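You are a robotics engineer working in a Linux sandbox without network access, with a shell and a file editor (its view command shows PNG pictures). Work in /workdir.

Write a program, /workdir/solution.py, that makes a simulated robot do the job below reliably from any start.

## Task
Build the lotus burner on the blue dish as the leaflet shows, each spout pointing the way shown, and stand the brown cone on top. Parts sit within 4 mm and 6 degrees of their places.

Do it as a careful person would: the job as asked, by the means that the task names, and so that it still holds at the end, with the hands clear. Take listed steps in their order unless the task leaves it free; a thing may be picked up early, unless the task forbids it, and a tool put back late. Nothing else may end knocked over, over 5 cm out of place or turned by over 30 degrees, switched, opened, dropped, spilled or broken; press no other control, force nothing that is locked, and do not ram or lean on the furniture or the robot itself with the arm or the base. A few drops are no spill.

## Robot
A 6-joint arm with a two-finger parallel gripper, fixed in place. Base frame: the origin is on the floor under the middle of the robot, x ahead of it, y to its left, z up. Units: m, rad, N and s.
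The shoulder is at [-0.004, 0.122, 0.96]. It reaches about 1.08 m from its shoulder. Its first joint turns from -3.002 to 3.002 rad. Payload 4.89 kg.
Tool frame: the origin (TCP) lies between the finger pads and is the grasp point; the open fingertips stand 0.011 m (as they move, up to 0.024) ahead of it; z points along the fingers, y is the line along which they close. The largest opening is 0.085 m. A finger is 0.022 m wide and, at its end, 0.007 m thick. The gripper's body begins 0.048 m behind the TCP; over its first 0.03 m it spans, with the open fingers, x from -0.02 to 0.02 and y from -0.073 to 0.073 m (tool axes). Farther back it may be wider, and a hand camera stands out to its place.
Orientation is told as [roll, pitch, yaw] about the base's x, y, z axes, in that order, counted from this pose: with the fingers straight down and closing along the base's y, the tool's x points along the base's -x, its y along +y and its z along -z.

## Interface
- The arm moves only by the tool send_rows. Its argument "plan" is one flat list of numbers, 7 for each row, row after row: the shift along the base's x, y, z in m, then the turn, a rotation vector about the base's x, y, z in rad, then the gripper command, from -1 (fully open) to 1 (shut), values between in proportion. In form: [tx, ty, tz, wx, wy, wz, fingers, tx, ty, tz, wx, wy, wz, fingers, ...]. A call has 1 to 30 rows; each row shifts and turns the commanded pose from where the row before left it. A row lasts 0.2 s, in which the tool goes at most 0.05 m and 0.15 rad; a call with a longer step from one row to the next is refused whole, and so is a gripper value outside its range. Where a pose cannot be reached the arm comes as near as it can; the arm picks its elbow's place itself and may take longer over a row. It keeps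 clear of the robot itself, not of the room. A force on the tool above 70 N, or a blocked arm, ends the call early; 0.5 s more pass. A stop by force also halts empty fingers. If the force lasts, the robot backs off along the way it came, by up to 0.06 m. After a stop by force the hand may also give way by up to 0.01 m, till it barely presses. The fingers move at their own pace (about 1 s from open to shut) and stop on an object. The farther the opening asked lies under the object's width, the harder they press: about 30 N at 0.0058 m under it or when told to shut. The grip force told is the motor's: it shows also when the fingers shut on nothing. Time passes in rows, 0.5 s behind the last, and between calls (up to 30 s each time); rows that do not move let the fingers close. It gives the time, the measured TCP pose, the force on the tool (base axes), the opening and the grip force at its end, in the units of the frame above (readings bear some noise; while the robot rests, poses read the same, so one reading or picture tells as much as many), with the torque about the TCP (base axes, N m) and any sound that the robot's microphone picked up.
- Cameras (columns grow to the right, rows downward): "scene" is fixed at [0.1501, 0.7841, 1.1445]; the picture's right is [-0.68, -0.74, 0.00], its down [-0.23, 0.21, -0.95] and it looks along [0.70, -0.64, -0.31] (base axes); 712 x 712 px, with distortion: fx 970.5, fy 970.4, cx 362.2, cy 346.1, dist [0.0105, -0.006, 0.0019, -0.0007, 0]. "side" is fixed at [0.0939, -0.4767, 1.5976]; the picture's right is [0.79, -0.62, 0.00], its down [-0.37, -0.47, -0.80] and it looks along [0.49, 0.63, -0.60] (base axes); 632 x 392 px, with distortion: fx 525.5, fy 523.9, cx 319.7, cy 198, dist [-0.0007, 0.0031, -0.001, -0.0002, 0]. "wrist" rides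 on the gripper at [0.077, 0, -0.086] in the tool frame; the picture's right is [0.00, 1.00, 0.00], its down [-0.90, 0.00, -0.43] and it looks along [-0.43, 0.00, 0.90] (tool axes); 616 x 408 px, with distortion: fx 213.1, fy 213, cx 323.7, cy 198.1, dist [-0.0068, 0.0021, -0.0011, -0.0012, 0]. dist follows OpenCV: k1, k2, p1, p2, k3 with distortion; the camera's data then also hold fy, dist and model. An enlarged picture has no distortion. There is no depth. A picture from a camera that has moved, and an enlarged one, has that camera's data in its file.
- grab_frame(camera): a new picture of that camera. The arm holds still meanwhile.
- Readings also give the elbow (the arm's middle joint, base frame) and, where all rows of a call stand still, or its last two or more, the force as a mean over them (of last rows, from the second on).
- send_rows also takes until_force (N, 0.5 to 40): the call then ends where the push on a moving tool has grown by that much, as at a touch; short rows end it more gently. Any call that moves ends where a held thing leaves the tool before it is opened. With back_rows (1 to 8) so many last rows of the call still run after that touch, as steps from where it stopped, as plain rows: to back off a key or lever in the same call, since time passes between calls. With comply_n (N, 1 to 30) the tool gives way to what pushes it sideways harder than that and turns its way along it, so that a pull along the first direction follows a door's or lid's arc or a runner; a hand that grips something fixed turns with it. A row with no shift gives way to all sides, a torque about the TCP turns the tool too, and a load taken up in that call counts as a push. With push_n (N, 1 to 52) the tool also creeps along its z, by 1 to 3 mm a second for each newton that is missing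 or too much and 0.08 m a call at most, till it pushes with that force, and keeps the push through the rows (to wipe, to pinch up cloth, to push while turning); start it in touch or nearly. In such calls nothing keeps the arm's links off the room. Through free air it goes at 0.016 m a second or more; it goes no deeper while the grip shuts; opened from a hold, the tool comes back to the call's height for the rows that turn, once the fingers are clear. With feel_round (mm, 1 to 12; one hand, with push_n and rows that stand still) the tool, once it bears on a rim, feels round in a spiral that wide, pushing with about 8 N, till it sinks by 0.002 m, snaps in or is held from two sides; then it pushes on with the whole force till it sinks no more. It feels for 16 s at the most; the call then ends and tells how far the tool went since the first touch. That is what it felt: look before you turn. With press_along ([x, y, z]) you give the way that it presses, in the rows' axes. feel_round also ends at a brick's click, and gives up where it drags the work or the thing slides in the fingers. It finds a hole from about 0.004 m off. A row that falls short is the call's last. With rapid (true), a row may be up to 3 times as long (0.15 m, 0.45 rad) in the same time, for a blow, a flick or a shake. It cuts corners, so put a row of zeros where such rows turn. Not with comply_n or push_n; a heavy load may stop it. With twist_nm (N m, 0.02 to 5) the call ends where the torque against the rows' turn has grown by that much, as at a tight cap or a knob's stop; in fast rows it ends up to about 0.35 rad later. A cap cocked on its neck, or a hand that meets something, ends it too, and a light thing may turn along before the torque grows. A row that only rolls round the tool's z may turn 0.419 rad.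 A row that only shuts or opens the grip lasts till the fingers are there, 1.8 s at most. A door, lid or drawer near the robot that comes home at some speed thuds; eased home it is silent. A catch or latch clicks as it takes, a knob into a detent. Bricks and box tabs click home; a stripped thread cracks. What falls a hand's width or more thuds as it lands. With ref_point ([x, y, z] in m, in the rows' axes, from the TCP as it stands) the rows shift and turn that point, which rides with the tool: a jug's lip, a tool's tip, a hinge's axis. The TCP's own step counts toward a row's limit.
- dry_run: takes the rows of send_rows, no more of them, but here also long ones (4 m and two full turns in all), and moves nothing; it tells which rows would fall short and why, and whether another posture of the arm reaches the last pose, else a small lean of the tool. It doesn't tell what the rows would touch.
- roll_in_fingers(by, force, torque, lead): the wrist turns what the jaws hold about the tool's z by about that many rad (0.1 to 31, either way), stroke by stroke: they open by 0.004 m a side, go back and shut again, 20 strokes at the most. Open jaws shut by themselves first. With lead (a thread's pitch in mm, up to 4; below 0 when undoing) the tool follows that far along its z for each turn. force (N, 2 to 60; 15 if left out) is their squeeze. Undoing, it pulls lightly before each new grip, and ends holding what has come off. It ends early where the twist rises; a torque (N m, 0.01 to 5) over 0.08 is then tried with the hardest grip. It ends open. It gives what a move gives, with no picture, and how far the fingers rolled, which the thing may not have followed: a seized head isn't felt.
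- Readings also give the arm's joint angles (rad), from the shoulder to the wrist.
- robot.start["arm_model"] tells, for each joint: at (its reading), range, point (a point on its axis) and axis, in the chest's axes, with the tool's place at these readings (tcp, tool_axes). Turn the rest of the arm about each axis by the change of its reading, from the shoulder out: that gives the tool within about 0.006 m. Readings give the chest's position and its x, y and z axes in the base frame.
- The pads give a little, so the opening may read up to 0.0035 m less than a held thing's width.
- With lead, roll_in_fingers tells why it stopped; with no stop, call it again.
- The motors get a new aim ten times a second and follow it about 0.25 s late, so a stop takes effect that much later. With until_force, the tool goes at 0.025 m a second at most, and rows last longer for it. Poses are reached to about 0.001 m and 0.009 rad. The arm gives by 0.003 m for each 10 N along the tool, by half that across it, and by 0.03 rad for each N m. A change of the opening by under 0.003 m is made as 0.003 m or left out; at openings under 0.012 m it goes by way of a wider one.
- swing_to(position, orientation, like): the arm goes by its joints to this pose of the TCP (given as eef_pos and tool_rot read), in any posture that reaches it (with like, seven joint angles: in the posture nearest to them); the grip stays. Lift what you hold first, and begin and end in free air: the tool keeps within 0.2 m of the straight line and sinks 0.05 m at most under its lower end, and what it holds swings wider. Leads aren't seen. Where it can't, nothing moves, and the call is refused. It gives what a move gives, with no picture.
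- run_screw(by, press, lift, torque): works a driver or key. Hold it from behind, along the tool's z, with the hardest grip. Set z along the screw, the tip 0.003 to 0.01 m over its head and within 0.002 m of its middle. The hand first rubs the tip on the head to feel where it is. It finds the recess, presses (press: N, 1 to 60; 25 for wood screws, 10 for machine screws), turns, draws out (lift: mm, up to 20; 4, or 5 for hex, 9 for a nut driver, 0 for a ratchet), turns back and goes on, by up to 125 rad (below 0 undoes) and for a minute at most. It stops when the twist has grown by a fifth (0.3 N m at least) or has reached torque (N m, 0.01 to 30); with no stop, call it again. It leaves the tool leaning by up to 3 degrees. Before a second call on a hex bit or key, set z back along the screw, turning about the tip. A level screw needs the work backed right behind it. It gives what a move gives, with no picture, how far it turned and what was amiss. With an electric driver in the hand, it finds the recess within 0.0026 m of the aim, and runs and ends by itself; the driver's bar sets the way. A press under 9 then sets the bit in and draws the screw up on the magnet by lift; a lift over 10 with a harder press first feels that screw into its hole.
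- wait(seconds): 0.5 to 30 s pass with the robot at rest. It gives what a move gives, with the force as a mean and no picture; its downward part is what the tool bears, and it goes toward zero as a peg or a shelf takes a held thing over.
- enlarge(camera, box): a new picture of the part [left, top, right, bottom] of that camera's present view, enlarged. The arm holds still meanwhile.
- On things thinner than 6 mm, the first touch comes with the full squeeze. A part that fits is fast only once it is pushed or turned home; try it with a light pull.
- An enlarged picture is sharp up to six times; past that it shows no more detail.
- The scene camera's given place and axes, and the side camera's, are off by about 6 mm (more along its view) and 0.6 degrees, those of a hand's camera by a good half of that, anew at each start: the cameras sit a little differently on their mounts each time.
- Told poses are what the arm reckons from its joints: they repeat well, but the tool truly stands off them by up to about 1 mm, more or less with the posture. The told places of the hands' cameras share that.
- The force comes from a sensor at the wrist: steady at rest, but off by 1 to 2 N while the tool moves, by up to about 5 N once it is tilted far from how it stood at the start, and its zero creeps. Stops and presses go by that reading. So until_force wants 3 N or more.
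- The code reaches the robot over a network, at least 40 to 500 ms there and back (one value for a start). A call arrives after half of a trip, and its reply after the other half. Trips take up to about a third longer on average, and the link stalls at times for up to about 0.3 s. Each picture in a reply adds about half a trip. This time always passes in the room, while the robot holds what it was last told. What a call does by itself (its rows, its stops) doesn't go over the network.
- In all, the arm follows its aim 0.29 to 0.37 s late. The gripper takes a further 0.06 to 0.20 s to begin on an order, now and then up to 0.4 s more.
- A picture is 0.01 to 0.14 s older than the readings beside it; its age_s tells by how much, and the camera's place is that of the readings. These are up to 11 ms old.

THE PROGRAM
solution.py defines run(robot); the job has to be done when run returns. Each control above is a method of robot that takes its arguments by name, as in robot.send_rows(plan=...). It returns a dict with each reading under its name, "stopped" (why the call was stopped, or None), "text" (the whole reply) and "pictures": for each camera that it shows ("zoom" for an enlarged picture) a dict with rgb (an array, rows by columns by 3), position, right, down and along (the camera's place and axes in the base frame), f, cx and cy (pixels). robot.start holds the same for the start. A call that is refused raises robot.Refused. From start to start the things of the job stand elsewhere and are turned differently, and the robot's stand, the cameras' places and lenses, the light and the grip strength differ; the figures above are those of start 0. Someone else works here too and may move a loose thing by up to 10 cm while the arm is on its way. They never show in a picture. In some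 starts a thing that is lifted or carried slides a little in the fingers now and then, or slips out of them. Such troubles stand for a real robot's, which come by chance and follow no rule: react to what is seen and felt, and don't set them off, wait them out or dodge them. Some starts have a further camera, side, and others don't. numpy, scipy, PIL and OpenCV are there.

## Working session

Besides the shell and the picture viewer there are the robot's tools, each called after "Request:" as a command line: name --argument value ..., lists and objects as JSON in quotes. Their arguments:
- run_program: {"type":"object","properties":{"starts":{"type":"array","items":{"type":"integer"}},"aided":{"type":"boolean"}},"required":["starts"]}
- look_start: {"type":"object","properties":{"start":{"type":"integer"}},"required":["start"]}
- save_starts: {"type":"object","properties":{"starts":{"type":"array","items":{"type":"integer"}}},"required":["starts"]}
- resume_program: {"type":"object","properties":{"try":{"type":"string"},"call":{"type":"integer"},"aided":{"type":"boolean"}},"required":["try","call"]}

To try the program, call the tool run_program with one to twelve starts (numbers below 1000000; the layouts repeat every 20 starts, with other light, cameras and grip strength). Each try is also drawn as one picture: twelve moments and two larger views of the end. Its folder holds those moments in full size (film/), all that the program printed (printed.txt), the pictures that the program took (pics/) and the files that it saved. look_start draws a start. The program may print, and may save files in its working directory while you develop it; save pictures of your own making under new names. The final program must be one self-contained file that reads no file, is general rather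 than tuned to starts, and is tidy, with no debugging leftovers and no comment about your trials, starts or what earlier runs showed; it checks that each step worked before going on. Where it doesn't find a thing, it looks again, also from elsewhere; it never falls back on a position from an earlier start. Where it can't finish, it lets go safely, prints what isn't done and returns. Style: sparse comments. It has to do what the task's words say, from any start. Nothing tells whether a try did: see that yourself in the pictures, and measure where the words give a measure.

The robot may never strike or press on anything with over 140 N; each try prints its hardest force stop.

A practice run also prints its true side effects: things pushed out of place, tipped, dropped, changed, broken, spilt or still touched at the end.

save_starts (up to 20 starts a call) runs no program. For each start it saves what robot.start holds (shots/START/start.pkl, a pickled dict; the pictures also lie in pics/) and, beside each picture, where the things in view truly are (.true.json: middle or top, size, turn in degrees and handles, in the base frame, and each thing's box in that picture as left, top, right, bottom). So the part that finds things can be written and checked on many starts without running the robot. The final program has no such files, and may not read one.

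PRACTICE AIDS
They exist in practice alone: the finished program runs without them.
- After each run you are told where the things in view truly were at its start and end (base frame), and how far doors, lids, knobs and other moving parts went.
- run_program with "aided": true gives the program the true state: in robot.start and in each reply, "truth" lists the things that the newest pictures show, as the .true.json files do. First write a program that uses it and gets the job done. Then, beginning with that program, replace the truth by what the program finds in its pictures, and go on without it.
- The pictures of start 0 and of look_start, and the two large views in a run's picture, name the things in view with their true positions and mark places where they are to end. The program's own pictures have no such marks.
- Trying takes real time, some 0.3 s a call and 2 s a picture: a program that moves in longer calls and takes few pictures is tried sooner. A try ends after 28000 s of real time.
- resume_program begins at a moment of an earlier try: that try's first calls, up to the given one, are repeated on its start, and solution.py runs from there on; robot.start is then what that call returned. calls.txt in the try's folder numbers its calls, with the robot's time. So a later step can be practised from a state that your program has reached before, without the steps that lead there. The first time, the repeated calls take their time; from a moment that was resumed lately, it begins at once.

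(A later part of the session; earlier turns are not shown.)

Request:
run_program --starts '[121,122,123,124,125,126,127,128,129,130]' --aided true

```text
start 121: the program ran to its end; ended at 399 s after 273 calls; force stops 0; side effects: none; picture: runs/010_start121/film.png
truly, at the start (base frame, m): short brass stem middle [0.556, 0.368, 0.763], turned -69.0 degrees; green leaf bowl middle [0.551, 0.267, 0.755], turned 62.0 degrees; medium brass stem middle [0.644, 0.463, 0.781], turned 95.0 degrees; yellow leaf bowl middle [0.572, 0.05, 0.755], turned -30.0 degrees; long brass stem middle [0.688, 0.466, 0.799], turned 95.0 degrees; pink leaf bowl middle [0.735, 0.13, 0.755], turned 89.0 degrees; brown smoke-fall cone middle [0.629, 0.42, 0.761], turned -28.0 degrees
truly, at the end (base frame, m): short brass stem middle [0.682, 0.296, 0.772], turned -69.0 degrees; green leaf bowl middle [0.677, 0.298, 0.796], turned 167.0 degrees; medium brass stem middle [0.723, 0.273, 0.79], turned 94.0 degrees; yellow leaf bowl middle [0.718, 0.276, 0.832], turned 151.0 degrees; long brass stem middle [0.724, 0.321, 0.808], turned 94.0 degrees; pink leaf bowl middle [0.724, 0.315, 0.868], turned -91.0 degrees; brown smoke-fall cone middle [0.646, 0.43, 0.749], turned 69.0 degrees; blue pond dish middle [0.692, 0.301, 0.754], turned -85.0 degrees
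truly, parts that move: sampler box lid flap turns from 90 (shut) to 0 (open) degrees: 0 at the start, 0 to 0 on the way, 0 at the end; sampler box left lid wing turns from 90 (shut) to 0 (open) degrees: 0 at the start, 0 to 0 on the way, 0 at the end; sampler box lid turns from 90 (shut) to 0 (open) degrees: 0 at the start, 0 to 0 on the way, 0 at the end; sampler box right lid wing turns from 90 (shut) to 0 (open) degrees: 0 at the start, 0 to 0 on the way, 0 at the end; sampler box back wall turns from 90 (shut) to 0 (open) degrees: -0 at the start, -0 to -0 on the way, -0 at the end; sampler box right back ear turns from 90 (shut) to 0 (open) degrees: 0 at the start, 0 to 0 on the way, 0 at the end; sampler box left back ear turns from 90 (shut) to 0 (open) degrees: 0 at the start, 0 to 0 on the way, 0 at the end; sampler box right side turns from 90 (shut) to 0 (open) degrees: 0 at the start, 0 to 0 on the way, 0 at the end
#247 STOP stopped in row 9: the held thing left the tool; the commanded pose is now the measured one
#249 the brown cone slipped out of the fingers
#273 not found: brown cone
#273 Not done: brown cone
#273 TRUE sho 0.4, med 0.8, lon 0.4, gre 0.7/0, yel 0.6/-0, pin 0.3/0, bro 196.2 tilt 100
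#273 cpu 39 calls 274

start 122: the program ran to its end; ended at 446 s after 287 calls; force stops 0; side effects: none; picture: runs/010_start122/film.png
truly, at the start (base frame, m): short brass stem middle [0.785, 0.338, 0.763], turned -92.0 degrees; green leaf bowl middle [0.655, 0.176, 0.755], turned -115.0 degrees; medium brass stem middle [0.759, 0.394, 0.781], turned 90.0 degrees; yellow leaf bowl middle [0.73, 0.07, 0.755], turned 70.0 degrees; long brass stem middle [0.804, 0.394, 0.799], turned 90.0 degrees; pink leaf bowl middle [0.655, 0.301, 0.755], turned -142.0 degrees; brown smoke-fall cone middle [0.747, 0.346, 0.761], turned 32.0 degrees; sampler box left lid wing middle [0.671, -0.243, 0.741], turned to 0.0 degrees (shut 90.0, open 0.0); sampler box lid flap middle [0.772, -0.144, 0.741], turned to 0.0 degrees (shut 90.0, open 0.0); sampler box lid middle [0.772, -0.245, 0.741], turned to 0.0 degrees (shut 90.0, open 0.0); sampler box left back ear middle [0.662, -0.353, 0.741], turned to 0.0 degrees (shut 90.0, open 0.0); sampler box back wall middle [0.773, -0.351, 0.741], turned to -0.0 degrees (shut 90.0, open 0.0); sampler box right lid wing middle [0.873, -0.242, 0.741], turned to 0.0 degrees (shut 90.0, open 0.0); blue pond dish middle [0.795, 0.229, 0.754], turned -90.0 degrees
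truly, at the end (base frame, m): short brass stem middle [0.785, 0.225, 0.772], turned -82.0 degrees; green leaf bowl middle [0.78, 0.226, 0.796], turned 162.0 degrees; medium brass stem middle [0.824, 0.199, 0.79], turned 91.0 degrees; yellow leaf bowl middle [0.82, 0.203, 0.832], turned 147.0 degrees; long brass stem middle [0.829, 0.246, 0.808], turned 91.0 degrees; pink leaf bowl middle [0.828, 0.241, 0.868], turned -95.0 degrees; brown smoke-fall cone middle [0.829, 0.247, 0.892], turned 32.0 degrees; blue pond dish middle [0.795, 0.229, 0.754], turned -90.0 degrees
truly, parts that move: sampler box left lid wing turns from 90 (shut) to 0 (open) degrees: 0 at the start, 0 to 0 on the way, 0 at the end; sampler box lid flap turns from 90 (shut) to 0 (open) degrees: 0 at the start, 0 to 0 on the way, 0 at the end; sampler box lid turns from 90 (shut) to 0 (open) degrees: 0 at the start, 0 to 0 on the way, 0 at the end; sampler box left back ear turns from 90 (shut) to 0 (open) degrees: 0 at the start, 0 to 0 on the way, 0 at the end; sampler box back wall turns from 90 (shut) to 0 (open) degrees: -0 at the start, -0 to -0 on the way, -0 at the end; sampler box right lid wing turns from 90 (shut) to 0 (open) degrees: 0 at the start, 0 to 0 on the way, 0 at the end; sampler box right back ear turns from 90 (shut) to 0 (open) degrees: 0 at the start, 0 to 0 on the way, 0 at the end; sampler box left side turns from 90 (shut) to 0 (open) degrees: 0 at the start, 0 to 0 on the way, 0 at the end
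#169 hold yellow bowl True [-1.16  0.59  1.23] [-0.15 -3.05  0.11]
#202 hold pink bowl True [1.4  0.19 2.58] [-0.01  3.07  0.22]
#264 the green bowl does not sit right any more
#287 not found: green bowl
#287 Not done: green bowl
#287 TRUE sho 0.0, med 0.0, lon 0.0, gre 1.1/-0, yel 1.2/1, pin 1.0/1, bro 1.0
#287 cpu 44 calls 288

start 123: the program ran to its end; ended at 473 s after 297 calls; force stops 0; side effects: none; picture: runs/010_start123/film.png
truly, at the start (base frame, m): short brass stem middle [0.711, 0.283, 0.763], turned 96.0 degrees; green leaf bowl middle [0.569, 0.011, 0.755], turned -38.0 degrees; medium brass stem middle [0.658, 0.336, 0.781], turned 93.0 degrees; yellow leaf bowl middle [0.653, -0.077, 0.755], turned -175.0 degrees; long brass stem middle [0.703, 0.338, 0.799], turned 93.0 degrees; pink leaf bowl middle [0.758, -0.087, 0.755], turned 180.0 degrees; brown smoke-fall cone middle [0.555, 0.242, 0.761], turned 61.0 degrees; sampler box lid flap middle [0.693, -0.201, 0.741], turned to 0.0 degrees (shut 90.0, open 0.0); sampler box left lid wing middle [0.597, -0.304, 0.741], turned to 0.0 degrees (shut 90.0, open 0.0); sampler box lid middle [0.698, -0.302, 0.741], turned to 0.0 degrees (shut 90.0, open 0.0); sampler box left back ear middle [0.592, -0.414, 0.741], turned to 0.0 degrees (shut 90.0, open 0.0); sampler box right lid wing middle [0.799, -0.294, 0.741], turned to 0.0 degrees (shut 90.0, open 0.0); blue pond dish middle [0.701, 0.173, 0.754], turned -87.0 degrees; sampler box back wall middle [0.703, -0.408, 0.741], turned to -0.0 degrees (shut 90.0, open 0.0)
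truly, at the end (base frame, m): short brass stem middle [0.691, 0.168, 0.772], turned 93.0 degrees; green leaf bowl middle [0.686, 0.169, 0.796], turned 165.0 degrees; medium brass stem middle [0.732, 0.144, 0.79], turned 90.0 degrees; yellow leaf bowl middle [0.727, 0.147, 0.832], turned 149.0 degrees; long brass stem middle [0.734, 0.191, 0.808], turned 90.0 degrees; pink leaf bowl middle [0.733, 0.186, 0.868], turned -94.0 degrees; brown smoke-fall cone middle [0.734, 0.192, 0.892], turned 58.0 degrees; burner leaflet middle [0.902, 0.188, 0.873], turned -88.0 degrees; blue pond dish middle [0.701, 0.173, 0.754], turned -87.0 degrees; sampler box lid flap middle [0.693, -0.201, 0.741], turned to 0.0 degrees (shut 90.0, open 0.0)
truly, parts that move: sampler box lid flap turns from 90 (shut) to 0 (open) degrees: 0 at the start, 0 to 0 on the way, 0 at the end; sampler box left lid wing turns from 90 (shut) to 0 (open) degrees: 0 at the start, 0 to 0 on the way, 0 at the end; sampler box lid turns from 90 (shut) to 0 (open) degrees: 0 at the start, 0 to 0 on the way, 0 at the end; sampler box left back ear turns from 90 (shut) to 0 (open) degrees: 0 at the start, 0 to 0 on the way, 0 at the end; sampler box right lid wing turns from 90 (shut) to 0 (open) degrees: 0 at the start, 0 to 0 on the way, 0 at the end; sampler box back wall turns from 90 (shut) to 0 (open) degrees: -0 at the start, -0 to -0 on the way, -0 at the end; sampler box right back ear turns from 90 (shut) to 0 (open) degrees: 0 at the start, 0 to 0 on the way, 0 at the end; sampler box right side turns from 90 (shut) to 0 (open) degrees: 0 at the start, 0 to 0 on the way, 0 at the end
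#210 the pink bowl is not where it was
#297 TRUE sho 0.5, med 0.7, lon 0.8, gre 1.2/-0, yel 0.9/-0, pin 0.8/-1, bro 0.3
#297 cpu 43 calls 298

start 124: the program ran to its end; ended at 390 s after 274 calls; force stops 0; side effects: none; picture: runs/010_start124/film.png
truly, at the start (base frame, m): short brass stem middle [0.481, 0.236, 0.763], turned -135.0 degrees; green leaf bowl middle [0.632, 0.038, 0.755], turned -89.0 degrees; medium brass stem middle [0.617, 0.392, 0.781], turned 92.0 degrees; yellow leaf bowl middle [0.767, -0.052, 0.755], turned -119.0 degrees; long brass stem middle [0.662, 0.394, 0.799], turned 92.0 degrees; pink leaf bowl middle [0.546, 0.076, 0.755], turned 62.0 degrees; brown smoke-fall cone middle [0.622, 0.427, 0.761], turned 25.0 degrees; blue pond dish middle [0.66, 0.229, 0.754], turned -88.0 degrees; sampler box lid flap middle [0.651, -0.145, 0.741], turned to 0.0 degrees (shut 90.0, open 0.0); burner leaflet middle [0.87, 0.238, 0.873], turned -88.0 degrees; sampler box left lid wing middle [0.554, -0.248, 0.741], turned to 0.0 degrees (shut 90.0, open 0.0); sampler box lid middle [0.655, -0.247, 0.741], turned to 0.0 degrees (shut 90.0, open 0.0)
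truly, at the end (base frame, m): short brass stem middle [0.65, 0.224, 0.772], turned -133.0 degrees; green leaf bowl middle [0.645, 0.225, 0.796], turned 165.0 degrees; medium brass stem middle [0.69, 0.2, 0.79], turned 95.0 degrees; yellow leaf bowl middle [0.685, 0.203, 0.832], turned 149.0 degrees; long brass stem middle [0.693, 0.247, 0.808], turned 95.0 degrees; pink leaf bowl middle [0.693, 0.242, 0.868], turned -94.0 degrees; brown smoke-fall cone middle [0.693, 0.248, 0.892], turned 28.0 degrees; burner leaflet middle [0.87, 0.238, 0.873], turned -88.0 degrees; blue pond dish middle [0.66, 0.229, 0.754], turned -88.0 degrees; sampler box lid flap middle [0.651, -0.145, 0.741], turned to 0.0 degrees (shut 90.0, open 0.0)
truly, parts that move: sampler box lid flap turns from 90 (shut) to 0 (open) degrees: 0 at the start, 0 to 0 on the way, 0 at the end; sampler box left lid wing turns from 90 (shut) to 0 (open) degrees: 0 at the start, 0 to 0 on the way, 0 at the end; sampler box lid turns from 90 (shut) to 0 (open) degrees: 0 at the start, 0 to 0 on the way, 0 at the end; sampler box right lid wing turns from 90 (shut) to 0 (open) degrees: 0 at the start, 0 to 0 on the way, 0 at the end; sampler box back wall turns from 90 (shut) to 0 (open) degrees: -0 at the start, -0 to -0 on the way, -0 at the end; sampler box left back ear turns from 90 (shut) to 0 (open) degrees: 0 at the start, 0 to 0 on the way, 0 at the end; sampler box right back ear turns from 90 (shut) to 0 (open) degrees: 0 at the start, 0 to 0 on the way, 0 at the end
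#274 TRUE sho 0.7, med 0.0, lon 0.4, gre 1.4/1, yel 0.2/1, pin 0.8/0, bro 0.9
#274 cpu 39 calls 275

start 125: the program ran to its end; ended at 375 s after 277 calls; force stops 0; side effects: none; picture: runs/010_start125/film.png
truly, at the start (base frame, m): short brass stem middle [0.847, 0.255, 0.763], turned 7.0 degrees; green leaf bowl middle [0.671, 0.005, 0.755], turned 113.0 degrees; medium brass stem middle [0.789, 0.307, 0.781], turned 88.0 degrees; yellow leaf bowl middle [0.775, 0.002, 0.755], turned -77.0 degrees; long brass stem middle [0.834, 0.305, 0.799], turned 88.0 degrees; pink leaf bowl middle [0.792, -0.138, 0.755], turned 159.0 degrees; brown smoke-fall cone middle [0.697, 0.099, 0.761], turned -57.0 degrees
truly, at the end (base frame, m): short brass stem middle [0.808, 0.137, 0.772], turned 5.0 degrees; green leaf bowl middle [0.803, 0.139, 0.796], turned 161.0 degrees; medium brass stem middle [0.847, 0.11, 0.79], turned 86.0 degrees; yellow leaf bowl middle [0.842, 0.113, 0.832], turned 145.0 degrees; long brass stem middle [0.853, 0.157, 0.808], turned 86.0 degrees; pink leaf bowl middle [0.852, 0.151, 0.868], turned -97.0 degrees; brown smoke-fall cone middle [0.852, 0.157, 0.892], turned -59.0 degrees; burner leaflet middle [1.029, 0.134, 0.873], turned -92.0 degrees; blue pond dish middle [0.818, 0.141, 0.754], turned -92.0 degrees; sampler box lid flap middle [0.782, -0.231, 0.741], turned to 0.0 degrees (shut 90.0, open 0.0)
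truly, parts that move: sampler box lid flap turns from 90 (shut) to 0 (open) degrees: 0 at the start, 0 to 0 on the way, 0 at the end; sampler box lid turns from 90 (shut) to 0 (open) degrees: 0 at the start, 0 to 0 on the way, 0 at the end; sampler box left lid wing turns from 90 (shut) to 0 (open) degrees: 0 at the start, 0 to 0 on the way, 0 at the end; sampler box right lid wing turns from 90 (shut) to 0 (open) degrees: 0 at the start, 0 to 0 on the way, 0 at the end; sampler box back wall turns from 90 (shut) to 0 (open) degrees: -0 at the start, -0 to -0 on the way, -0 at the end; sampler box left back ear turns from 90 (shut) to 0 (open) degrees: 0 at the start, 0 to 0 on the way, 0 at the end; sampler box right back ear turns from 90 (shut) to 0 (open) degrees: 0 at the start, 0 to 0 on the way, 0 at the end
#277 TRUE sho 0.4, med 1.1, lon 0.5, gre 0.9/1, yel 1.1/1, pin 0.3/1, bro 0.6
#277 cpu 38 calls 278

start 126: the program ran to its end; ended at 21 s after 14 calls; force stops 0; side effects: none; picture: runs/010_start126/film.png
truly, at the start (base frame, m): short brass stem middle [0.88, 0.15, 0.763], turned 64.0 degrees; green leaf bowl middle [0.825, -0.252, 0.755], turned 168.0 degrees; medium brass stem middle [0.766, 0.178, 0.781], turned 84.0 degrees; yellow leaf bowl middle [0.72, -0.15, 0.755], turned 163.0 degrees; long brass stem middle [0.811, 0.174, 0.799], turned 84.0 degrees; pink leaf bowl middle [0.608, -0.173, 0.755], turned 108.0 degrees; brown smoke-fall cone middle [0.788, 0.125, 0.761], turned 92.0 degrees; blue pond dish middle [0.784, 0.011, 0.754], turned -96.0 degrees
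truly, at the end (base frame, m): short brass stem middle [0.88, 0.15, 0.763], turned 64.0 degrees; green leaf bowl middle [0.825, -0.252, 0.755], turned 168.0 degrees; medium brass stem middle [0.766, 0.178, 0.781], turned 84.0 degrees; yellow leaf bowl middle [0.72, -0.15, 0.755], turned 163.0 degrees; long brass stem middle [0.811, 0.174, 0.799], turned 84.0 degrees; pink leaf bowl middle [0.608, -0.173, 0.755], turned 108.0 degrees; brown smoke-fall cone middle [0.788, 0.125, 0.761], turned 92.0 degrees; burner leaflet middle [0.994, -0.01, 0.873], turned -96.0 degrees; blue pond dish middle [0.784, 0.011, 0.754], turned -96.0 degrees
truly, parts that move: sampler box lid flap turns from 90 (shut) to 0 (open) degrees: 0 at the start, 0 to 0 on the way, 0 at the end; sampler box lid turns from 90 (shut) to 0 (open) degrees: 0 at the start, 0 to 0 on the way, 0 at the end; sampler box left lid wing turns from 90 (shut) to 0 (open) degrees: 0 at the start, 0 to 0 on the way, 0 at the end; sampler box right lid wing turns from 90 (shut) to 0 (open) degrees: 0 at the start, 0 to 0 on the way, 0 at the end; sampler box back wall turns from 90 (shut) to 0 (open) degrees: -0 at the start, -0 to -0 on the way, -0 at the end; sampler box left back ear turns from 90 (shut) to 0 (open) degrees: 0 at the start, 0 to 0 on the way, 0 at the end; sampler box right back ear turns from 90 (shut) to 0 (open) degrees: 0 at the start, 0 to 0 on the way, 0 at the end
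#13 the arm fell short
Traceback (most recent call last):
  File "solution.py", line 1145, in build
    self.step()
    ~~~~~~~~~^^
  File "solution.py", line 1115, in step
    return self.survey()
           ~~~~~~~~~~~^^
  File "solution.py", line 1187, in f
    r = old(s, *a, **k); after(s, a, r, pre); return r
  File "solution.py", line 817, in survey
    self.calibrate(views)
    ~~~~~~~~~~~~~~^^^^^^^
  File "solution.py", line 1187, in f
    r = old(s, *a, **k); after(s, a, r, pre); return r
  File "solution.py", line 779, in calibrate
    if self.face(middle, yaw, pitch, distance):
       ~~~~~~~~~^^^^^^^^^^^^^^^^^^^^^^^^^^^^^^
  File "solution.py", line 696, in face
    self.travel(target)
    ~~~~~~~~~~~^^^^^^^^
  File "solution.py", line 681, in travel
    arm.follow(through(corners + [target], 0.02 if arm.held else 0.04))
    ~~~~~~~~~~^^^^^^^^^^^^^^^^^^^^^^^^^^^^^^^^^^^^^^^^^^^^^^^^^^^^^^^^^
  File "solution.py", line 593, in follow
    if not self.send(poses):
           ~~~~~~~~~^^^^^^^
  File "solution.py", line 576, in send
    raise Trouble("the arm fell short")
<run_path>.Trouble: the arm fell short

During handling of the above exception, another exception occurred:

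Traceback (most recent call last):
  File "solution.py", line 1233, in run
    try: _run(_Rec(robot))
         ~~~~^^^^^^^^^^^^^
  File "solution.py", line 1155, in run
    Job(robot).build()
    ~~~~~~~~~~~~~~~~^^
  File "solution.py", line 1150, in build
    self.back_off()
    ~~~~~~~~~~~~~^^
  File "solution.py", line 1138, in back_off
    arm.move(arm.pose.shifted(UP * 0.03), 0.01)
    ~~~~~~~~^^^^^^^^^^^^^^^^^^^^^^^^^^^^^^^^^^^
  File "solution.py", line 597, in move
    self.follow(path(self.pose, target, step))
    ~~~~~~~~~~~^^^^^^^^^^^^^^^^^^^^^^^^^^^^^^^
  File "solution.py", line 593, in follow
    if not self.send(poses):
           ~~~~~~~~~^^^^^^^
  File "solution.py", line 576, in send
    raise Trouble("the arm fell short")
<run_path>.Trouble: the arm fell short
#14 TRUE sho 177.6, med 204.8, lon 150.2, gre 271.7/12, yel 174.9/23, pin 306.1/-150, bro 168.2
#14 cpu 1 calls 15

start 127: the program ran to its end; ended at 426 s after 281 calls; force stops 0; side effects: none; picture: runs/010_start127/film.png
truly, at the start (base frame, m): short brass stem middle [0.609, 0.326, 0.763], turned 40.0 degrees; green leaf bowl middle [0.712, 0.098, 0.755], turned 110.0 degrees; medium brass stem middle [0.746, 0.445, 0.781], turned 95.0 degrees; yellow leaf bowl middle [0.813, 0.092, 0.755], turned -155.0 degrees; long brass stem middle [0.79, 0.449, 0.799], turned 95.0 degrees; pink leaf bowl middle [0.647, 0.222, 0.755], turned -58.0 degrees; brown smoke-fall cone middle [0.612, 0.461, 0.761], turned -15.0 degrees
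truly, at the end (base frame, m): short brass stem middle [0.786, 0.279, 0.772], turned 41.0 degrees; green leaf bowl middle [0.781, 0.28, 0.796], turned 168.0 degrees; medium brass stem middle [0.827, 0.257, 0.79], turned 100.0 degrees; yellow leaf bowl middle [0.822, 0.259, 0.832], turned 152.0 degrees; long brass stem middle [0.828, 0.304, 0.808], turned 96.0 degrees; pink leaf bowl middle [0.828, 0.298, 0.868], turned -91.0 degrees; brown smoke-fall cone middle [0.828, 0.305, 0.892], turned -14.0 degrees; burner leaflet middle [1.005, 0.303, 0.873], turned -85.0 degrees; blue pond dish middle [0.795, 0.284, 0.754], turned -85.0 degrees; sampler box lid flap middle [0.805, -0.09, 0.741], turned to 0.0 degrees (shut 90.0, open 0.0)
truly, parts that move: sampler box lid flap turns from 90 (shut) to 0 (open) degrees: 0 at the start, 0 to 0 on the way, 0 at the end; sampler box left lid wing turns from 90 (shut) to 0 (open) degrees: 0 at the start, 0 to 0 on the way, 0 at the end; sampler box lid turns from 90 (shut) to 0 (open) degrees: 0 at the start, 0 to 0 on the way, 0 at the end; sampler box right lid wing turns from 90 (shut) to 0 (open) degrees: 0 at the start, 0 to 0 on the way, 0 at the end; sampler box back wall turns from 90 (shut) to 0 (open) degrees: -0 at the start, -0 to -0 on the way, -0 at the end; sampler box left back ear turns from 90 (shut) to 0 (open) degrees: 0 at the start, 0 to 0 on the way, 0 at the end; sampler box right back ear turns from 90 (shut) to 0 (open) degrees: 0 at the start, 0 to 0 on the way, 0 at the end
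#158 the yellow bowl is not where it was
#281 TRUE sho 0.6, med 0.6, lon 0.6, gre 1.5/1, yel 0.9/1, pin 0.7/0, bro 1.3
#281 cpu 44 calls 282

start 128: the program ran to its end; ended at 445 s after 286 calls; force stops 0; side effects: none; picture: runs/010_start128/film.png
truly, at the start (base frame, m): short brass stem middle [0.834, 0.343, 0.763], turned 81.0 degrees; green leaf bowl middle [0.647, 0.01, 0.755], turned -80.0 degrees; medium brass stem middle [0.757, 0.331, 0.781], turned 85.0 degrees; yellow leaf bowl middle [0.628, -0.079, 0.755], turned 163.0 degrees; long brass stem middle [0.802, 0.328, 0.799], turned 85.0 degrees; pink leaf bowl middle [0.755, 0.016, 0.755], turned 11.0 degrees; brown smoke-fall cone middle [0.842, 0.279, 0.761], turned -171.0 degrees
truly, at the end (base frame, m): short brass stem middle [0.768, 0.161, 0.772], turned 82.0 degrees; green leaf bowl middle [0.763, 0.163, 0.796], turned 157.0 degrees; medium brass stem middle [0.804, 0.132, 0.79], turned 86.0 degrees; yellow leaf bowl middle [0.8, 0.135, 0.832], turned 142.0 degrees; long brass stem middle [0.814, 0.178, 0.808], turned 96.0 degrees; pink leaf bowl middle [0.812, 0.172, 0.868], turned -101.0 degrees; brown smoke-fall cone middle [0.814, 0.177, 0.892], turned -171.0 degrees; burner leaflet middle [0.985, 0.106, 0.873], turned -96.0 degrees; blue pond dish middle [0.778, 0.164, 0.754], turned -95.0 degrees; sampler box lid flap middle [0.722, -0.205, 0.741], turned to 0.0 degrees (shut 90.0, open 0.0)
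truly, parts that move: sampler box lid flap turns from 90 (shut) to 0 (open) degrees: 0 at the start, 0 to 0 on the way, 0 at the end; sampler box lid turns from 90 (shut) to 0 (open) degrees: 0 at the start, 0 to 0 on the way, 0 at the end; sampler box right lid wing turns from 90 (shut) to 0 (open) degrees: 0 at the start, 0 to 0 on the way, 0 at the end; sampler box left lid wing turns from 90 (shut) to 0 (open) degrees: 0 at the start, 0 to 0 on the way, 0 at the end; sampler box back wall turns from 90 (shut) to 0 (open) degrees: -0 at the start, -0 to -0 on the way, -0 at the end; sampler box right back ear turns from 90 (shut) to 0 (open) degrees: 0 at the start, 0 to 0 on the way, 0 at the end; sampler box left back ear turns from 90 (shut) to 0 (open) degrees: 0 at the start, 0 to 0 on the way, 0 at the end
#103 hold long stem True [-0.  -0.6 28.5] [0. 0. 0.]
#109 set back long stem
#207 hold yellow bowl True [-1.45  0.09  1.51] [-0.17 -3.06  0.45]
#232 hold pink bowl True [-1.39 -0.3  11.58] [ 0.46 -0.77  0.19]
#286 TRUE sho 0.3, med 0.5, lon 0.6, gre 0.9/0, yel 0.5/1, pin 0.2/0, bro 1.2
#286 cpu 40 calls 287

start 129: the program ran to its end; ended at 213 s after 115 calls; force stops 0; side effects: none; picture: runs/010_start129/film.png
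truly, at the start (base frame, m): short brass stem middle [0.656, 0.39, 0.763], turned -163.0 degrees; green leaf bowl middle [0.67, 0.183, 0.755], turned 99.0 degrees; medium brass stem middle [0.781, 0.42, 0.781], turned 90.0 degrees; yellow leaf bowl middle [0.698, 0.09, 0.755], turned -172.0 degrees; long brass stem middle [0.826, 0.42, 0.799], turned 90.0 degrees; pink leaf bowl middle [0.792, 0.084, 0.755], turned -169.0 degrees; brown smoke-fall cone middle [0.661, 0.428, 0.761], turned 2.0 degrees
truly, at the end (base frame, m): short brass stem middle [0.806, 0.251, 0.772], turned -161.0 degrees; green leaf bowl middle [0.67, 0.183, 0.755], turned 99.0 degrees; medium brass stem middle [0.845, 0.225, 0.79], turned 97.0 degrees; yellow leaf bowl middle [0.698, 0.09, 0.755], turned -172.0 degrees; long brass stem middle [0.826, 0.42, 0.799], turned 90.0 degrees; pink leaf bowl middle [0.792, 0.084, 0.755], turned -169.0 degrees; brown smoke-fall cone middle [0.661, 0.428, 0.761], turned 2.0 degrees; blue pond dish middle [0.816, 0.255, 0.754], turned -90.0 degrees
truly, parts that move: sampler box lid flap turns from 90 (shut) to 0 (open) degrees: 0 at the start, 0 to 0 on the way, 0 at the end; sampler box lid turns from 90 (shut) to 0 (open) degrees: 0 at the start, 0 to 0 on the way, 0 at the end; sampler box left lid wing turns from 90 (shut) to 0 (open) degrees: 0 at the start, 0 to 0 on the way, 0 at the end; sampler box right lid wing turns from 90 (shut) to 0 (open) degrees: 0 at the start, 0 to 0 on the way, 0 at the end; sampler box back wall turns from 90 (shut) to 0 (open) degrees: -0 at the start, -0 to -0 on the way, -0 at the end; sampler box left back ear turns from 90 (shut) to 0 (open) degrees: 0 at the start, 0 to 0 on the way, 0 at the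 end; sampler box right back ear turns from 90 (shut) to 0 (open) degrees: 0 at the start, 0 to 0 on the way, 0 at the end; sampler box left side turns from 90 (shut) to 0 (open) degrees: 0 at the start, 0 to 0 on the way, 0 at the end
#78 the medium stem does not sit right
#91 the medium stem is not between the fingers
#115 not found: medium stem
#115 Not done: medium stem, long stem, green bowl, yellow bowl, pink bowl, brown cone
#115 TRUE sho 0.0, med 0.0, lon 150.2, gre 153.4/-63, yel 212.7/42, pin 221.8/-73, bro 277.9
#115 cpu 18 calls 116

start 130: the program ran to its end; ended at 381 s after 262 calls; force stops 0; side effects: none; picture: runs/010_start130/film.png
truly, at the start (base frame, m): short brass stem middle [0.604, 0.214, 0.763], turned 78.0 degrees; green leaf bowl middle [0.826, 0.068, 0.755], turned 11.0 degrees; medium brass stem middle [0.718, 0.479, 0.781], turned 95.0 degrees; yellow leaf bowl middle [0.697, 0.115, 0.755], turned -61.0 degrees; long brass stem middle [0.762, 0.483, 0.799], turned 95.0 degrees; pink leaf bowl middle [0.833, 0.153, 0.755], turned -120.0 degrees; brown smoke-fall cone middle [0.658, 0.272, 0.761], turned -168.0 degrees
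truly, at the end (base frame, m): short brass stem middle [0.758, 0.313, 0.772], turned 78.0 degrees; green leaf bowl middle [0.753, 0.314, 0.796], turned 168.0 degrees; medium brass stem middle [0.799, 0.291, 0.79], turned 96.0 degrees; yellow leaf bowl middle [0.795, 0.293, 0.832], turned 152.0 degrees; long brass stem middle [0.8, 0.338, 0.808], turned 96.0 degrees; pink leaf bowl middle [0.8, 0.333, 0.868], turned -90.0 degrees; brown smoke-fall cone middle [0.801, 0.338, 0.892], turned -167.0 degrees; burner leaflet middle [0.971, 0.276, 0.873], turned -84.0 degrees; blue pond dish middle [0.768, 0.318, 0.754], turned -85.0 degrees; sampler box lid flap middle [0.778, -0.056, 0.741], turned to 0.0 degrees (shut 90.0, open 0.0)
truly, parts that move: sampler box lid flap turns from 90 (shut) to 0 (open) degrees: 0 at the start, 0 to 0 on the way, 0 at the end; sampler box left lid wing turns from 90 (shut) to 0 (open) degrees: 0 at the start, 0 to 0 on the way, 0 at the end; sampler box lid turns from 90 (shut) to 0 (open) degrees: 0 at the start, 0 to 0 on the way, 0 at the end; sampler box right lid wing turns from 90 (shut) to 0 (open) degrees: 0 at the start, 0 to 0 on the way, 0 at the end; sampler box back wall turns from 90 (shut) to 0 (open) degrees: -0 at the start, -0 to -0 on the way, -0 at the end; sampler box left back ear turns from 90 (shut) to 0 (open) degrees: 0 at the start, 0 to 0 on the way, 0 at the end; sampler box right back ear turns from 90 (shut) to 0 (open) degrees: 0 at the start, 0 to 0 on the way, 0 at the end
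#262 TRUE sho 0.4, med 0.6, lon 0.4, gre 0.7/1, yel 0.9/1, pin 1.1/1, bro 0.6
#262 cpu 39 calls 263
```

```bash
cd /workdir && ls && wc -l src/*.py && cat src/p1_core.py src/p2_view.py src/p3_fit.py
```

```text
dbg.py
devlib.py
edit.py
explore_lib.py
grid.py
m0.py
m1.py
m2.py
m3.py
m4.py
mk.py
pics
runs
shots
solution.py
src
start0
t1.py
t10.py
t11.py
t12.py
t13.py
t14.py
t2.py
t3.py
t4.py
t5.py
t6.py
t7.py
t8.py
t9.py
tmp
x1.py
  116 src/p1_core.py
   98 src/p2_view.py
   82 src/p3_fit.py
  164 src/p4_shapes.py
  169 src/p5_arm.py
  270 src/p6_bench.py
  244 src/p7_job.py
 1143 total
"""Builds the lotus burner: stems into the dish, bowls onto the stems, the cone on top."""
import itertools

import cv2
import numpy as np
from scipy.ndimage import maximum_filter1d, minimum_filter1d
from scipy.optimize import least_squares
from scipy.spatial import KDTree
from scipy.spatial.transform import Rotation

MM = 0.001
DEG = np.pi / 180
UP = np.array([0.0, 0.0, 1.0])


class Trouble(Exception):
    """A step went wrong and has to be taken again."""


# ---------------------------------------------------------------- geometry

def turn(vector):
    return Rotation.from_rotvec(vector).as_matrix()


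def rotvec(matrix):
    return Rotation.from_matrix(matrix).as_rotvec()


def about_z(angle):
    return turn([0.0, 0.0, angle])


def wrap(angle):
    return (angle + np.pi) % (2 * np.pi) - np.pi


def length(v):
    return np.linalg.norm(v, axis=-1)


def unit(v):
    return v / (length(v)[..., None] + 1e-12)


def span(reach, step):
    return np.arange(-round(reach / step), round(reach / step) + 1) * step


def lattice(x=(0,), y=(0,), z=(0,), roll=(0,), pitch=(0,), yaw=(0,)):
    return np.array(list(itertools.product(x, y, z, roll, pitch, yaw)), float)


class Pose:
    def __init__(self, p, R=None):
        self.p = np.array(p, float)
        self.R = np.eye(3) if R is None else np.array(R, float)

    def __call__(self, points):
        return np.asarray(points) @ self.R.T + self.p

    def __mul__(self, other):
        return Pose(self(other.p), self.R @ other.R)

    def inverse(self):
        return Pose(-self.p @ self.R, self.R.T)

    def shifted(self, shift):
        return Pose(self.p + shift, self.R)

    def at_height(self, z):
        return Pose([*self.p[:2], z], self.R)

    def varied(self, frame, x):
        """Shifted by x[:3] and turned by x[3:], both in that frame."""
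        return frame * Pose(x[:3], turn(x[3:])) * frame.inverse() * self

    @property
    def axis(self):
        return self.R[:, 2]

    @property
    def heading(self):
        return np.arctan2(self.R[1, 0], self.R[0, 0])

    @property
    def tilt(self):
        return np.arccos(np.clip(self.R[2, 2], -1, 1))


def close(a, b, distance, angle):
    return length(a.p - b.p) < distance and length(rotvec(a.R @ b.R.T)) < angle


def ring(radius, z, n=24, centre=(0, 0), phase=0.0):
    a = phase + np.arange(n) * 2 * np.pi / n
    return np.c_[centre[0] + radius * np.cos(a), centre[1] + radius * np.sin(a), np.full(n, z)]


def circle(radius, z, n=24, centre=(0, 0)):
    """Edge samples are rows of a point and the edge's direction there."""
    return np.c_[ring(radius, z, n, centre), ring(1.0, 0.0, n, phase=np.pi / 2)]


def polyline(corners, n, weights=None):
    """n edge samples along a chain of corners, shared out by the links' lengths or weights."""
    links = np.diff(corners, axis=0)
    way = np.r_[0, np.cumsum(length(links) if weights is None else weights)]
    at = np.interp((np.arange(n) + 0.5) / n * way[-1], way, np.arange(len(way)))
    i = at.astype(int)
    return np.c_[corners[i] + links[i] * (at - i)[:, None], unit(links[i])]


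def block(low, high, step):
    axes = [np.linspace(a, b, int(np.ceil((b - a) / step)) + 1) for a, b in zip(low, high)]
    return np.stack(np.meshgrid(*axes), -1).reshape(-1, 3)
# ---------------------------------------------------------------- pictures

# Mean and spread of log(R/G), log(B/G) and log(G), counted from the table's wood.
COLOURS = {
    "wood": ((0.0, 0.0, -0.1), (0.04, 0.07, 0.35)),
    "white": ((-0.17, 0.29, 0.4), (0.06, 0.08, 0.35)),
    "blue": ((-0.42, 0.38, -0.6), (0.2, 0.1, 0.4)),
    "green": ((-0.42, 0.02, -0.15), (0.16, 0.11, 0.4)),
    "yellow": ((-0.05, -0.36, 0.1), (0.045, 0.16, 0.3)),
    "pink": ((0.15, 0.27, 0.0), (0.1, 0.08, 0.4)),
    "brass": ((0.16, -0.9, -0.2), (0.11, 0.35, 0.5)),
    "brown": ((0.13, -0.01, -1.0), (0.09, 0.14, 0.3)),
}


class View:
    """A picture with the pose of its camera."""

    def __init__(self, picture, mount=np.zeros(6)):
        self.rgb = picture["rgb"].astype(np.float32)
        self.size = np.array(self.rgb.shape[1::-1])
        self.f, self.centre = picture["f"], np.array([picture["cx"], picture["cy"]])
        u, _, vt = np.linalg.svd(np.array([picture["right"], picture["down"], picture["along"]]).T)
        self.told = Pose(picture["position"], u @ vt)
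        self.remount(mount)
        self.smooth = cv2.GaussianBlur(16 * np.sqrt(self.rgb + 8), (0, 0), 0.8)
        self.hand, self.masks = [], None
        self.hide([])

    def remount(self, mount):
        self.eye = self.told * Pose(mount[:3], turn(mount[3:]))

    def project(self, points):
        q = (points - self.eye.p) @ self.eye.R
        return q[..., :2] / np.maximum(q[..., 2:], 0.01) * self.f + self.centre

    def scale(self, point):
        return self.f / max((point - self.eye.p) @ self.eye.axis, 0.01)

    def hide(self, bodies):
        """Leaves out what lies behind the hand and these convex bodies."""
        self.hidden = np.zeros(self.rgb.shape[:2], np.float32)
        for points in self.hand + bodies:
            if ((points - self.eye.p) @ self.eye.axis).min() > 0.01:
                cv2.fillConvexPoly(self.hidden, cv2.convexHull(self.project(points).astype(np.int32)), 1.0)

    @staticmethod
    def sample(image, uv):
        flat = uv.reshape(-1, 2).astype(np.float32)
        padded = np.resize(flat, (len(flat) // 512 + 1, 512, 2))
        values = cv2.remap(image, padded, None, cv2.INTER_LINEAR, borderMode=cv2.BORDER_REPLICATE)
        return values.reshape((-1,) + image.shape[2:])[:len(flat)].reshape(uv.shape[:-1] + image.shape[2:])

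    def sees(self, uv):
        return ((uv > 3) & (uv < self.size - 4)).all(-1) & (self.sample(self.hidden, uv) < 0.1)

    def mask(self, colour):
        """How likely each pixel is to have that colour."""
        if self.masks is None:
            r, g, b = cv2.split(np.log(cv2.GaussianBlur(self.rgb, (0, 0), 0.8) + 4))
            tone = np.dstack([r - g, b - g, g])
            pixels, wood = tone[::4, ::4].reshape(-1, 3), np.array([0.18, -0.33, 4.8])
            for window in (0.14, 0.1, 0.07):
                near = pixels[(np.abs(pixels - wood) < (window, 1.5 * window, 0.8)).all(1)]
                wood = np.median(near, 0) if len(near) > 0.02 * len(pixels) else wood
            tone -= wood
            odds = {name: np.exp(-0.5 * (((tone - mean) / spread) ** 2).sum(2)) / np.prod(spread)
                    for name, (mean, spread) in COLOURS.items()}
            total = sum(odds.values()) + 0.02
            self.masks = {name: (odd / total).astype(np.float32) for name, odd in odds.items()}
        return self.masks[colour]

    def outline(self, pose, points, n):
        """Edge samples round a convex body, as this camera sees it; long straight sides get few."""
        uv = self.project(pose(points))
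        order = cv2.convexHull(uv.astype(np.float32), returnPoints=False).ravel()
        order = np.r_[order, order[0]]
        links = length(np.diff(uv[order], axis=0))
        return polyline(points[order], n, np.minimum(links, 1.3 * min(cv2.minAreaRect(uv.astype(np.float32))[1])))

    def normals(self, pose, edges):
        points = pose(edges[:, :3])
        uv = self.project(points)
        along = unit(self.project(points + 1e-4 * edges[:, 3:] @ pose.R.T) - uv)
        return uv, along[:, ::-1] * [-1, 1]

    def find_edges(self, uv, normal, reach):
        """The offset along each normal to the best edge within reach, and its strength."""
        steps = np.arange(-np.ceil(reach) - 1, np.ceil(reach) + 1.01, 0.5)
        profile = sum(self.sample(self.smooth, (uv + k * normal[:, ::-1] * [-1, 1])[:, None]
                                  + steps[:, None] * normal[:, None]) for k in (-2, 0, 2)) / 3
        slope = length(profile[:, 2:] - profile[:, :-2])
        before, here, after, steps = slope[:, :-2], slope[:, 1:-1], slope[:, 2:], steps[2:-2]
        merit = ((here > before) & (here >= after)) * np.sqrt(here) * np.exp(-(steps / reach) ** 2)
        best = np.arange(len(uv)), merit.argmax(1)
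        bend = np.minimum(before[best] - 2 * here[best] + after[best], -1e-6)
        offset = steps[best[1]] + np.clip(0.25 * (before[best] - after[best]) / bend, -0.5, 0.5)
        return offset, here[best] * (merit[best] > 0)
def fit_edges(views, edges_in, place, x, reaches, prior):
    """Adjusts x till the model place(x) lies on the pictures' edges; also tells the share that does."""
    x, share = np.array(x, float), 0.0
    for reach in reaches:
        pose, found, visible = place(x), [], 0
        for view in views:
            edges = edges_in(view, pose)
            uv, normal = view.normals(pose, edges)
            pixels = max(1.5, reach * view.scale(pose.p))
            offset, strength = view.find_edges(uv, normal, pixels)
            seen = view.sees(uv + pixels * normal) & view.sees(uv - pixels * normal)
            ok, visible = seen & (strength > 1.5), visible + seen.sum()
            found.append((view, edges[ok, :3], (uv + offset[:, None] * normal)[ok], normal[ok],
                          max(0.5, pixels / 4)))

        def misfit(y):
            at = place(y)
            return np.concatenate([((v.project(at(points)) - uv) * normal).sum(1) / spread
                                   for v, points, uv, normal, spread in found])

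        def cost(y):
            r = misfit(y)
            return np.r_[np.sign(r) * np.sqrt(np.log1p(r * r)), prior(y)]

        if len(misfit(x)) < 3 * len(x):
            return x, 0.0
        x = least_squares(cost, x, x_scale=MM, max_nfev=10).x
        share = (np.abs(misfit(x)) < 2).sum() / max(visible, 1)
    return x, share


def refine(views, shape, pose, frame, spreads, reaches=(1.5 * MM, 0.8 * MM, 0.5 * MM)):
    """Fits the pose to the edges; spreads tell how far it may be off in that frame (0: not at all)."""
    spreads = np.array(spreads, float)
    free = np.eye(6)[:, spreads > 0]
    x, share = fit_edges(views, shape.edges, lambda y: pose.varied(frame, free @ y), np.zeros(free.shape[1]),
                         reaches, lambda y: 3 * y / spreads[spreads > 0])
    return pose.varied(frame, free @ x), share


def scan(views, shape, pose, frame, moves, by_colour=False, costs=0.0):
    """The best of these moves of the pose in that frame, and its merit: 0 to 1, less the move's cost."""
    turns, merit, count = turn(moves[:, 3:]), 0.0, 0.0
    for view in views:
        edges = shape.outline(view, pose) if by_colour else shape.edges(view, pose)
        points = pose(edges[:, :3])
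        across = unit(np.cross(edges[:, 3:] @ pose.R.T, points - view.eye.p))
        across *= np.sign((across * (points - pose(shape.middle))).sum(1))[:, None]
        across *= 1.5 * MM if by_colour else max(0.6 * MM, 1 / view.scale(pose.p))
        inner, outer = (view.project(frame(frame.inverse()(points + side * across) @ turns.transpose(0, 2, 1)
                                           + moves[:, None, :3])) for side in (-1, 1))
        step = length(view.sample(view.smooth, inner) - view.sample(view.smooth, outer))
        step = np.sqrt(np.minimum(step / 30, 1))
        if by_colour:
            step *= view.sample(view.mask(shape.colour), inner)
        seen = view.sees(inner) & view.sees(outer)
        merit, count = merit + (step * seen).mean(1), count + seen.mean(1)
    merit = merit / np.maximum(count, 0.6) - costs
    return pose.varied(frame, moves[merit.argmax()]), merit.max()


def match(views, shape, pose):
    return scan(views, shape, pose, pose, lattice())[1]


def colour_share(views, colour, spots, points):
    """For each spot, how much of the points round it have that colour."""
    total, count = 0.0, 0.0
    for view in views:
        uv = view.project(spots[:, None] + points)
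        seen = view.sees(uv)
        total, count = total + (view.sample(view.mask(colour), uv) * seen).mean(1), count + seen.mean(1)
    return total / np.maximum(count, 0.7)


def peaks(spots, values, least, apart, n):
    """Indices of the best spots, no two of them close together."""
    values, best = values.copy(), []
    while len(best) < n and len(values) and values.max() > least:
        best.append(values.argmax())
        values[length(spots - spots[best[-1]]) < apart] = 0
    return best
```

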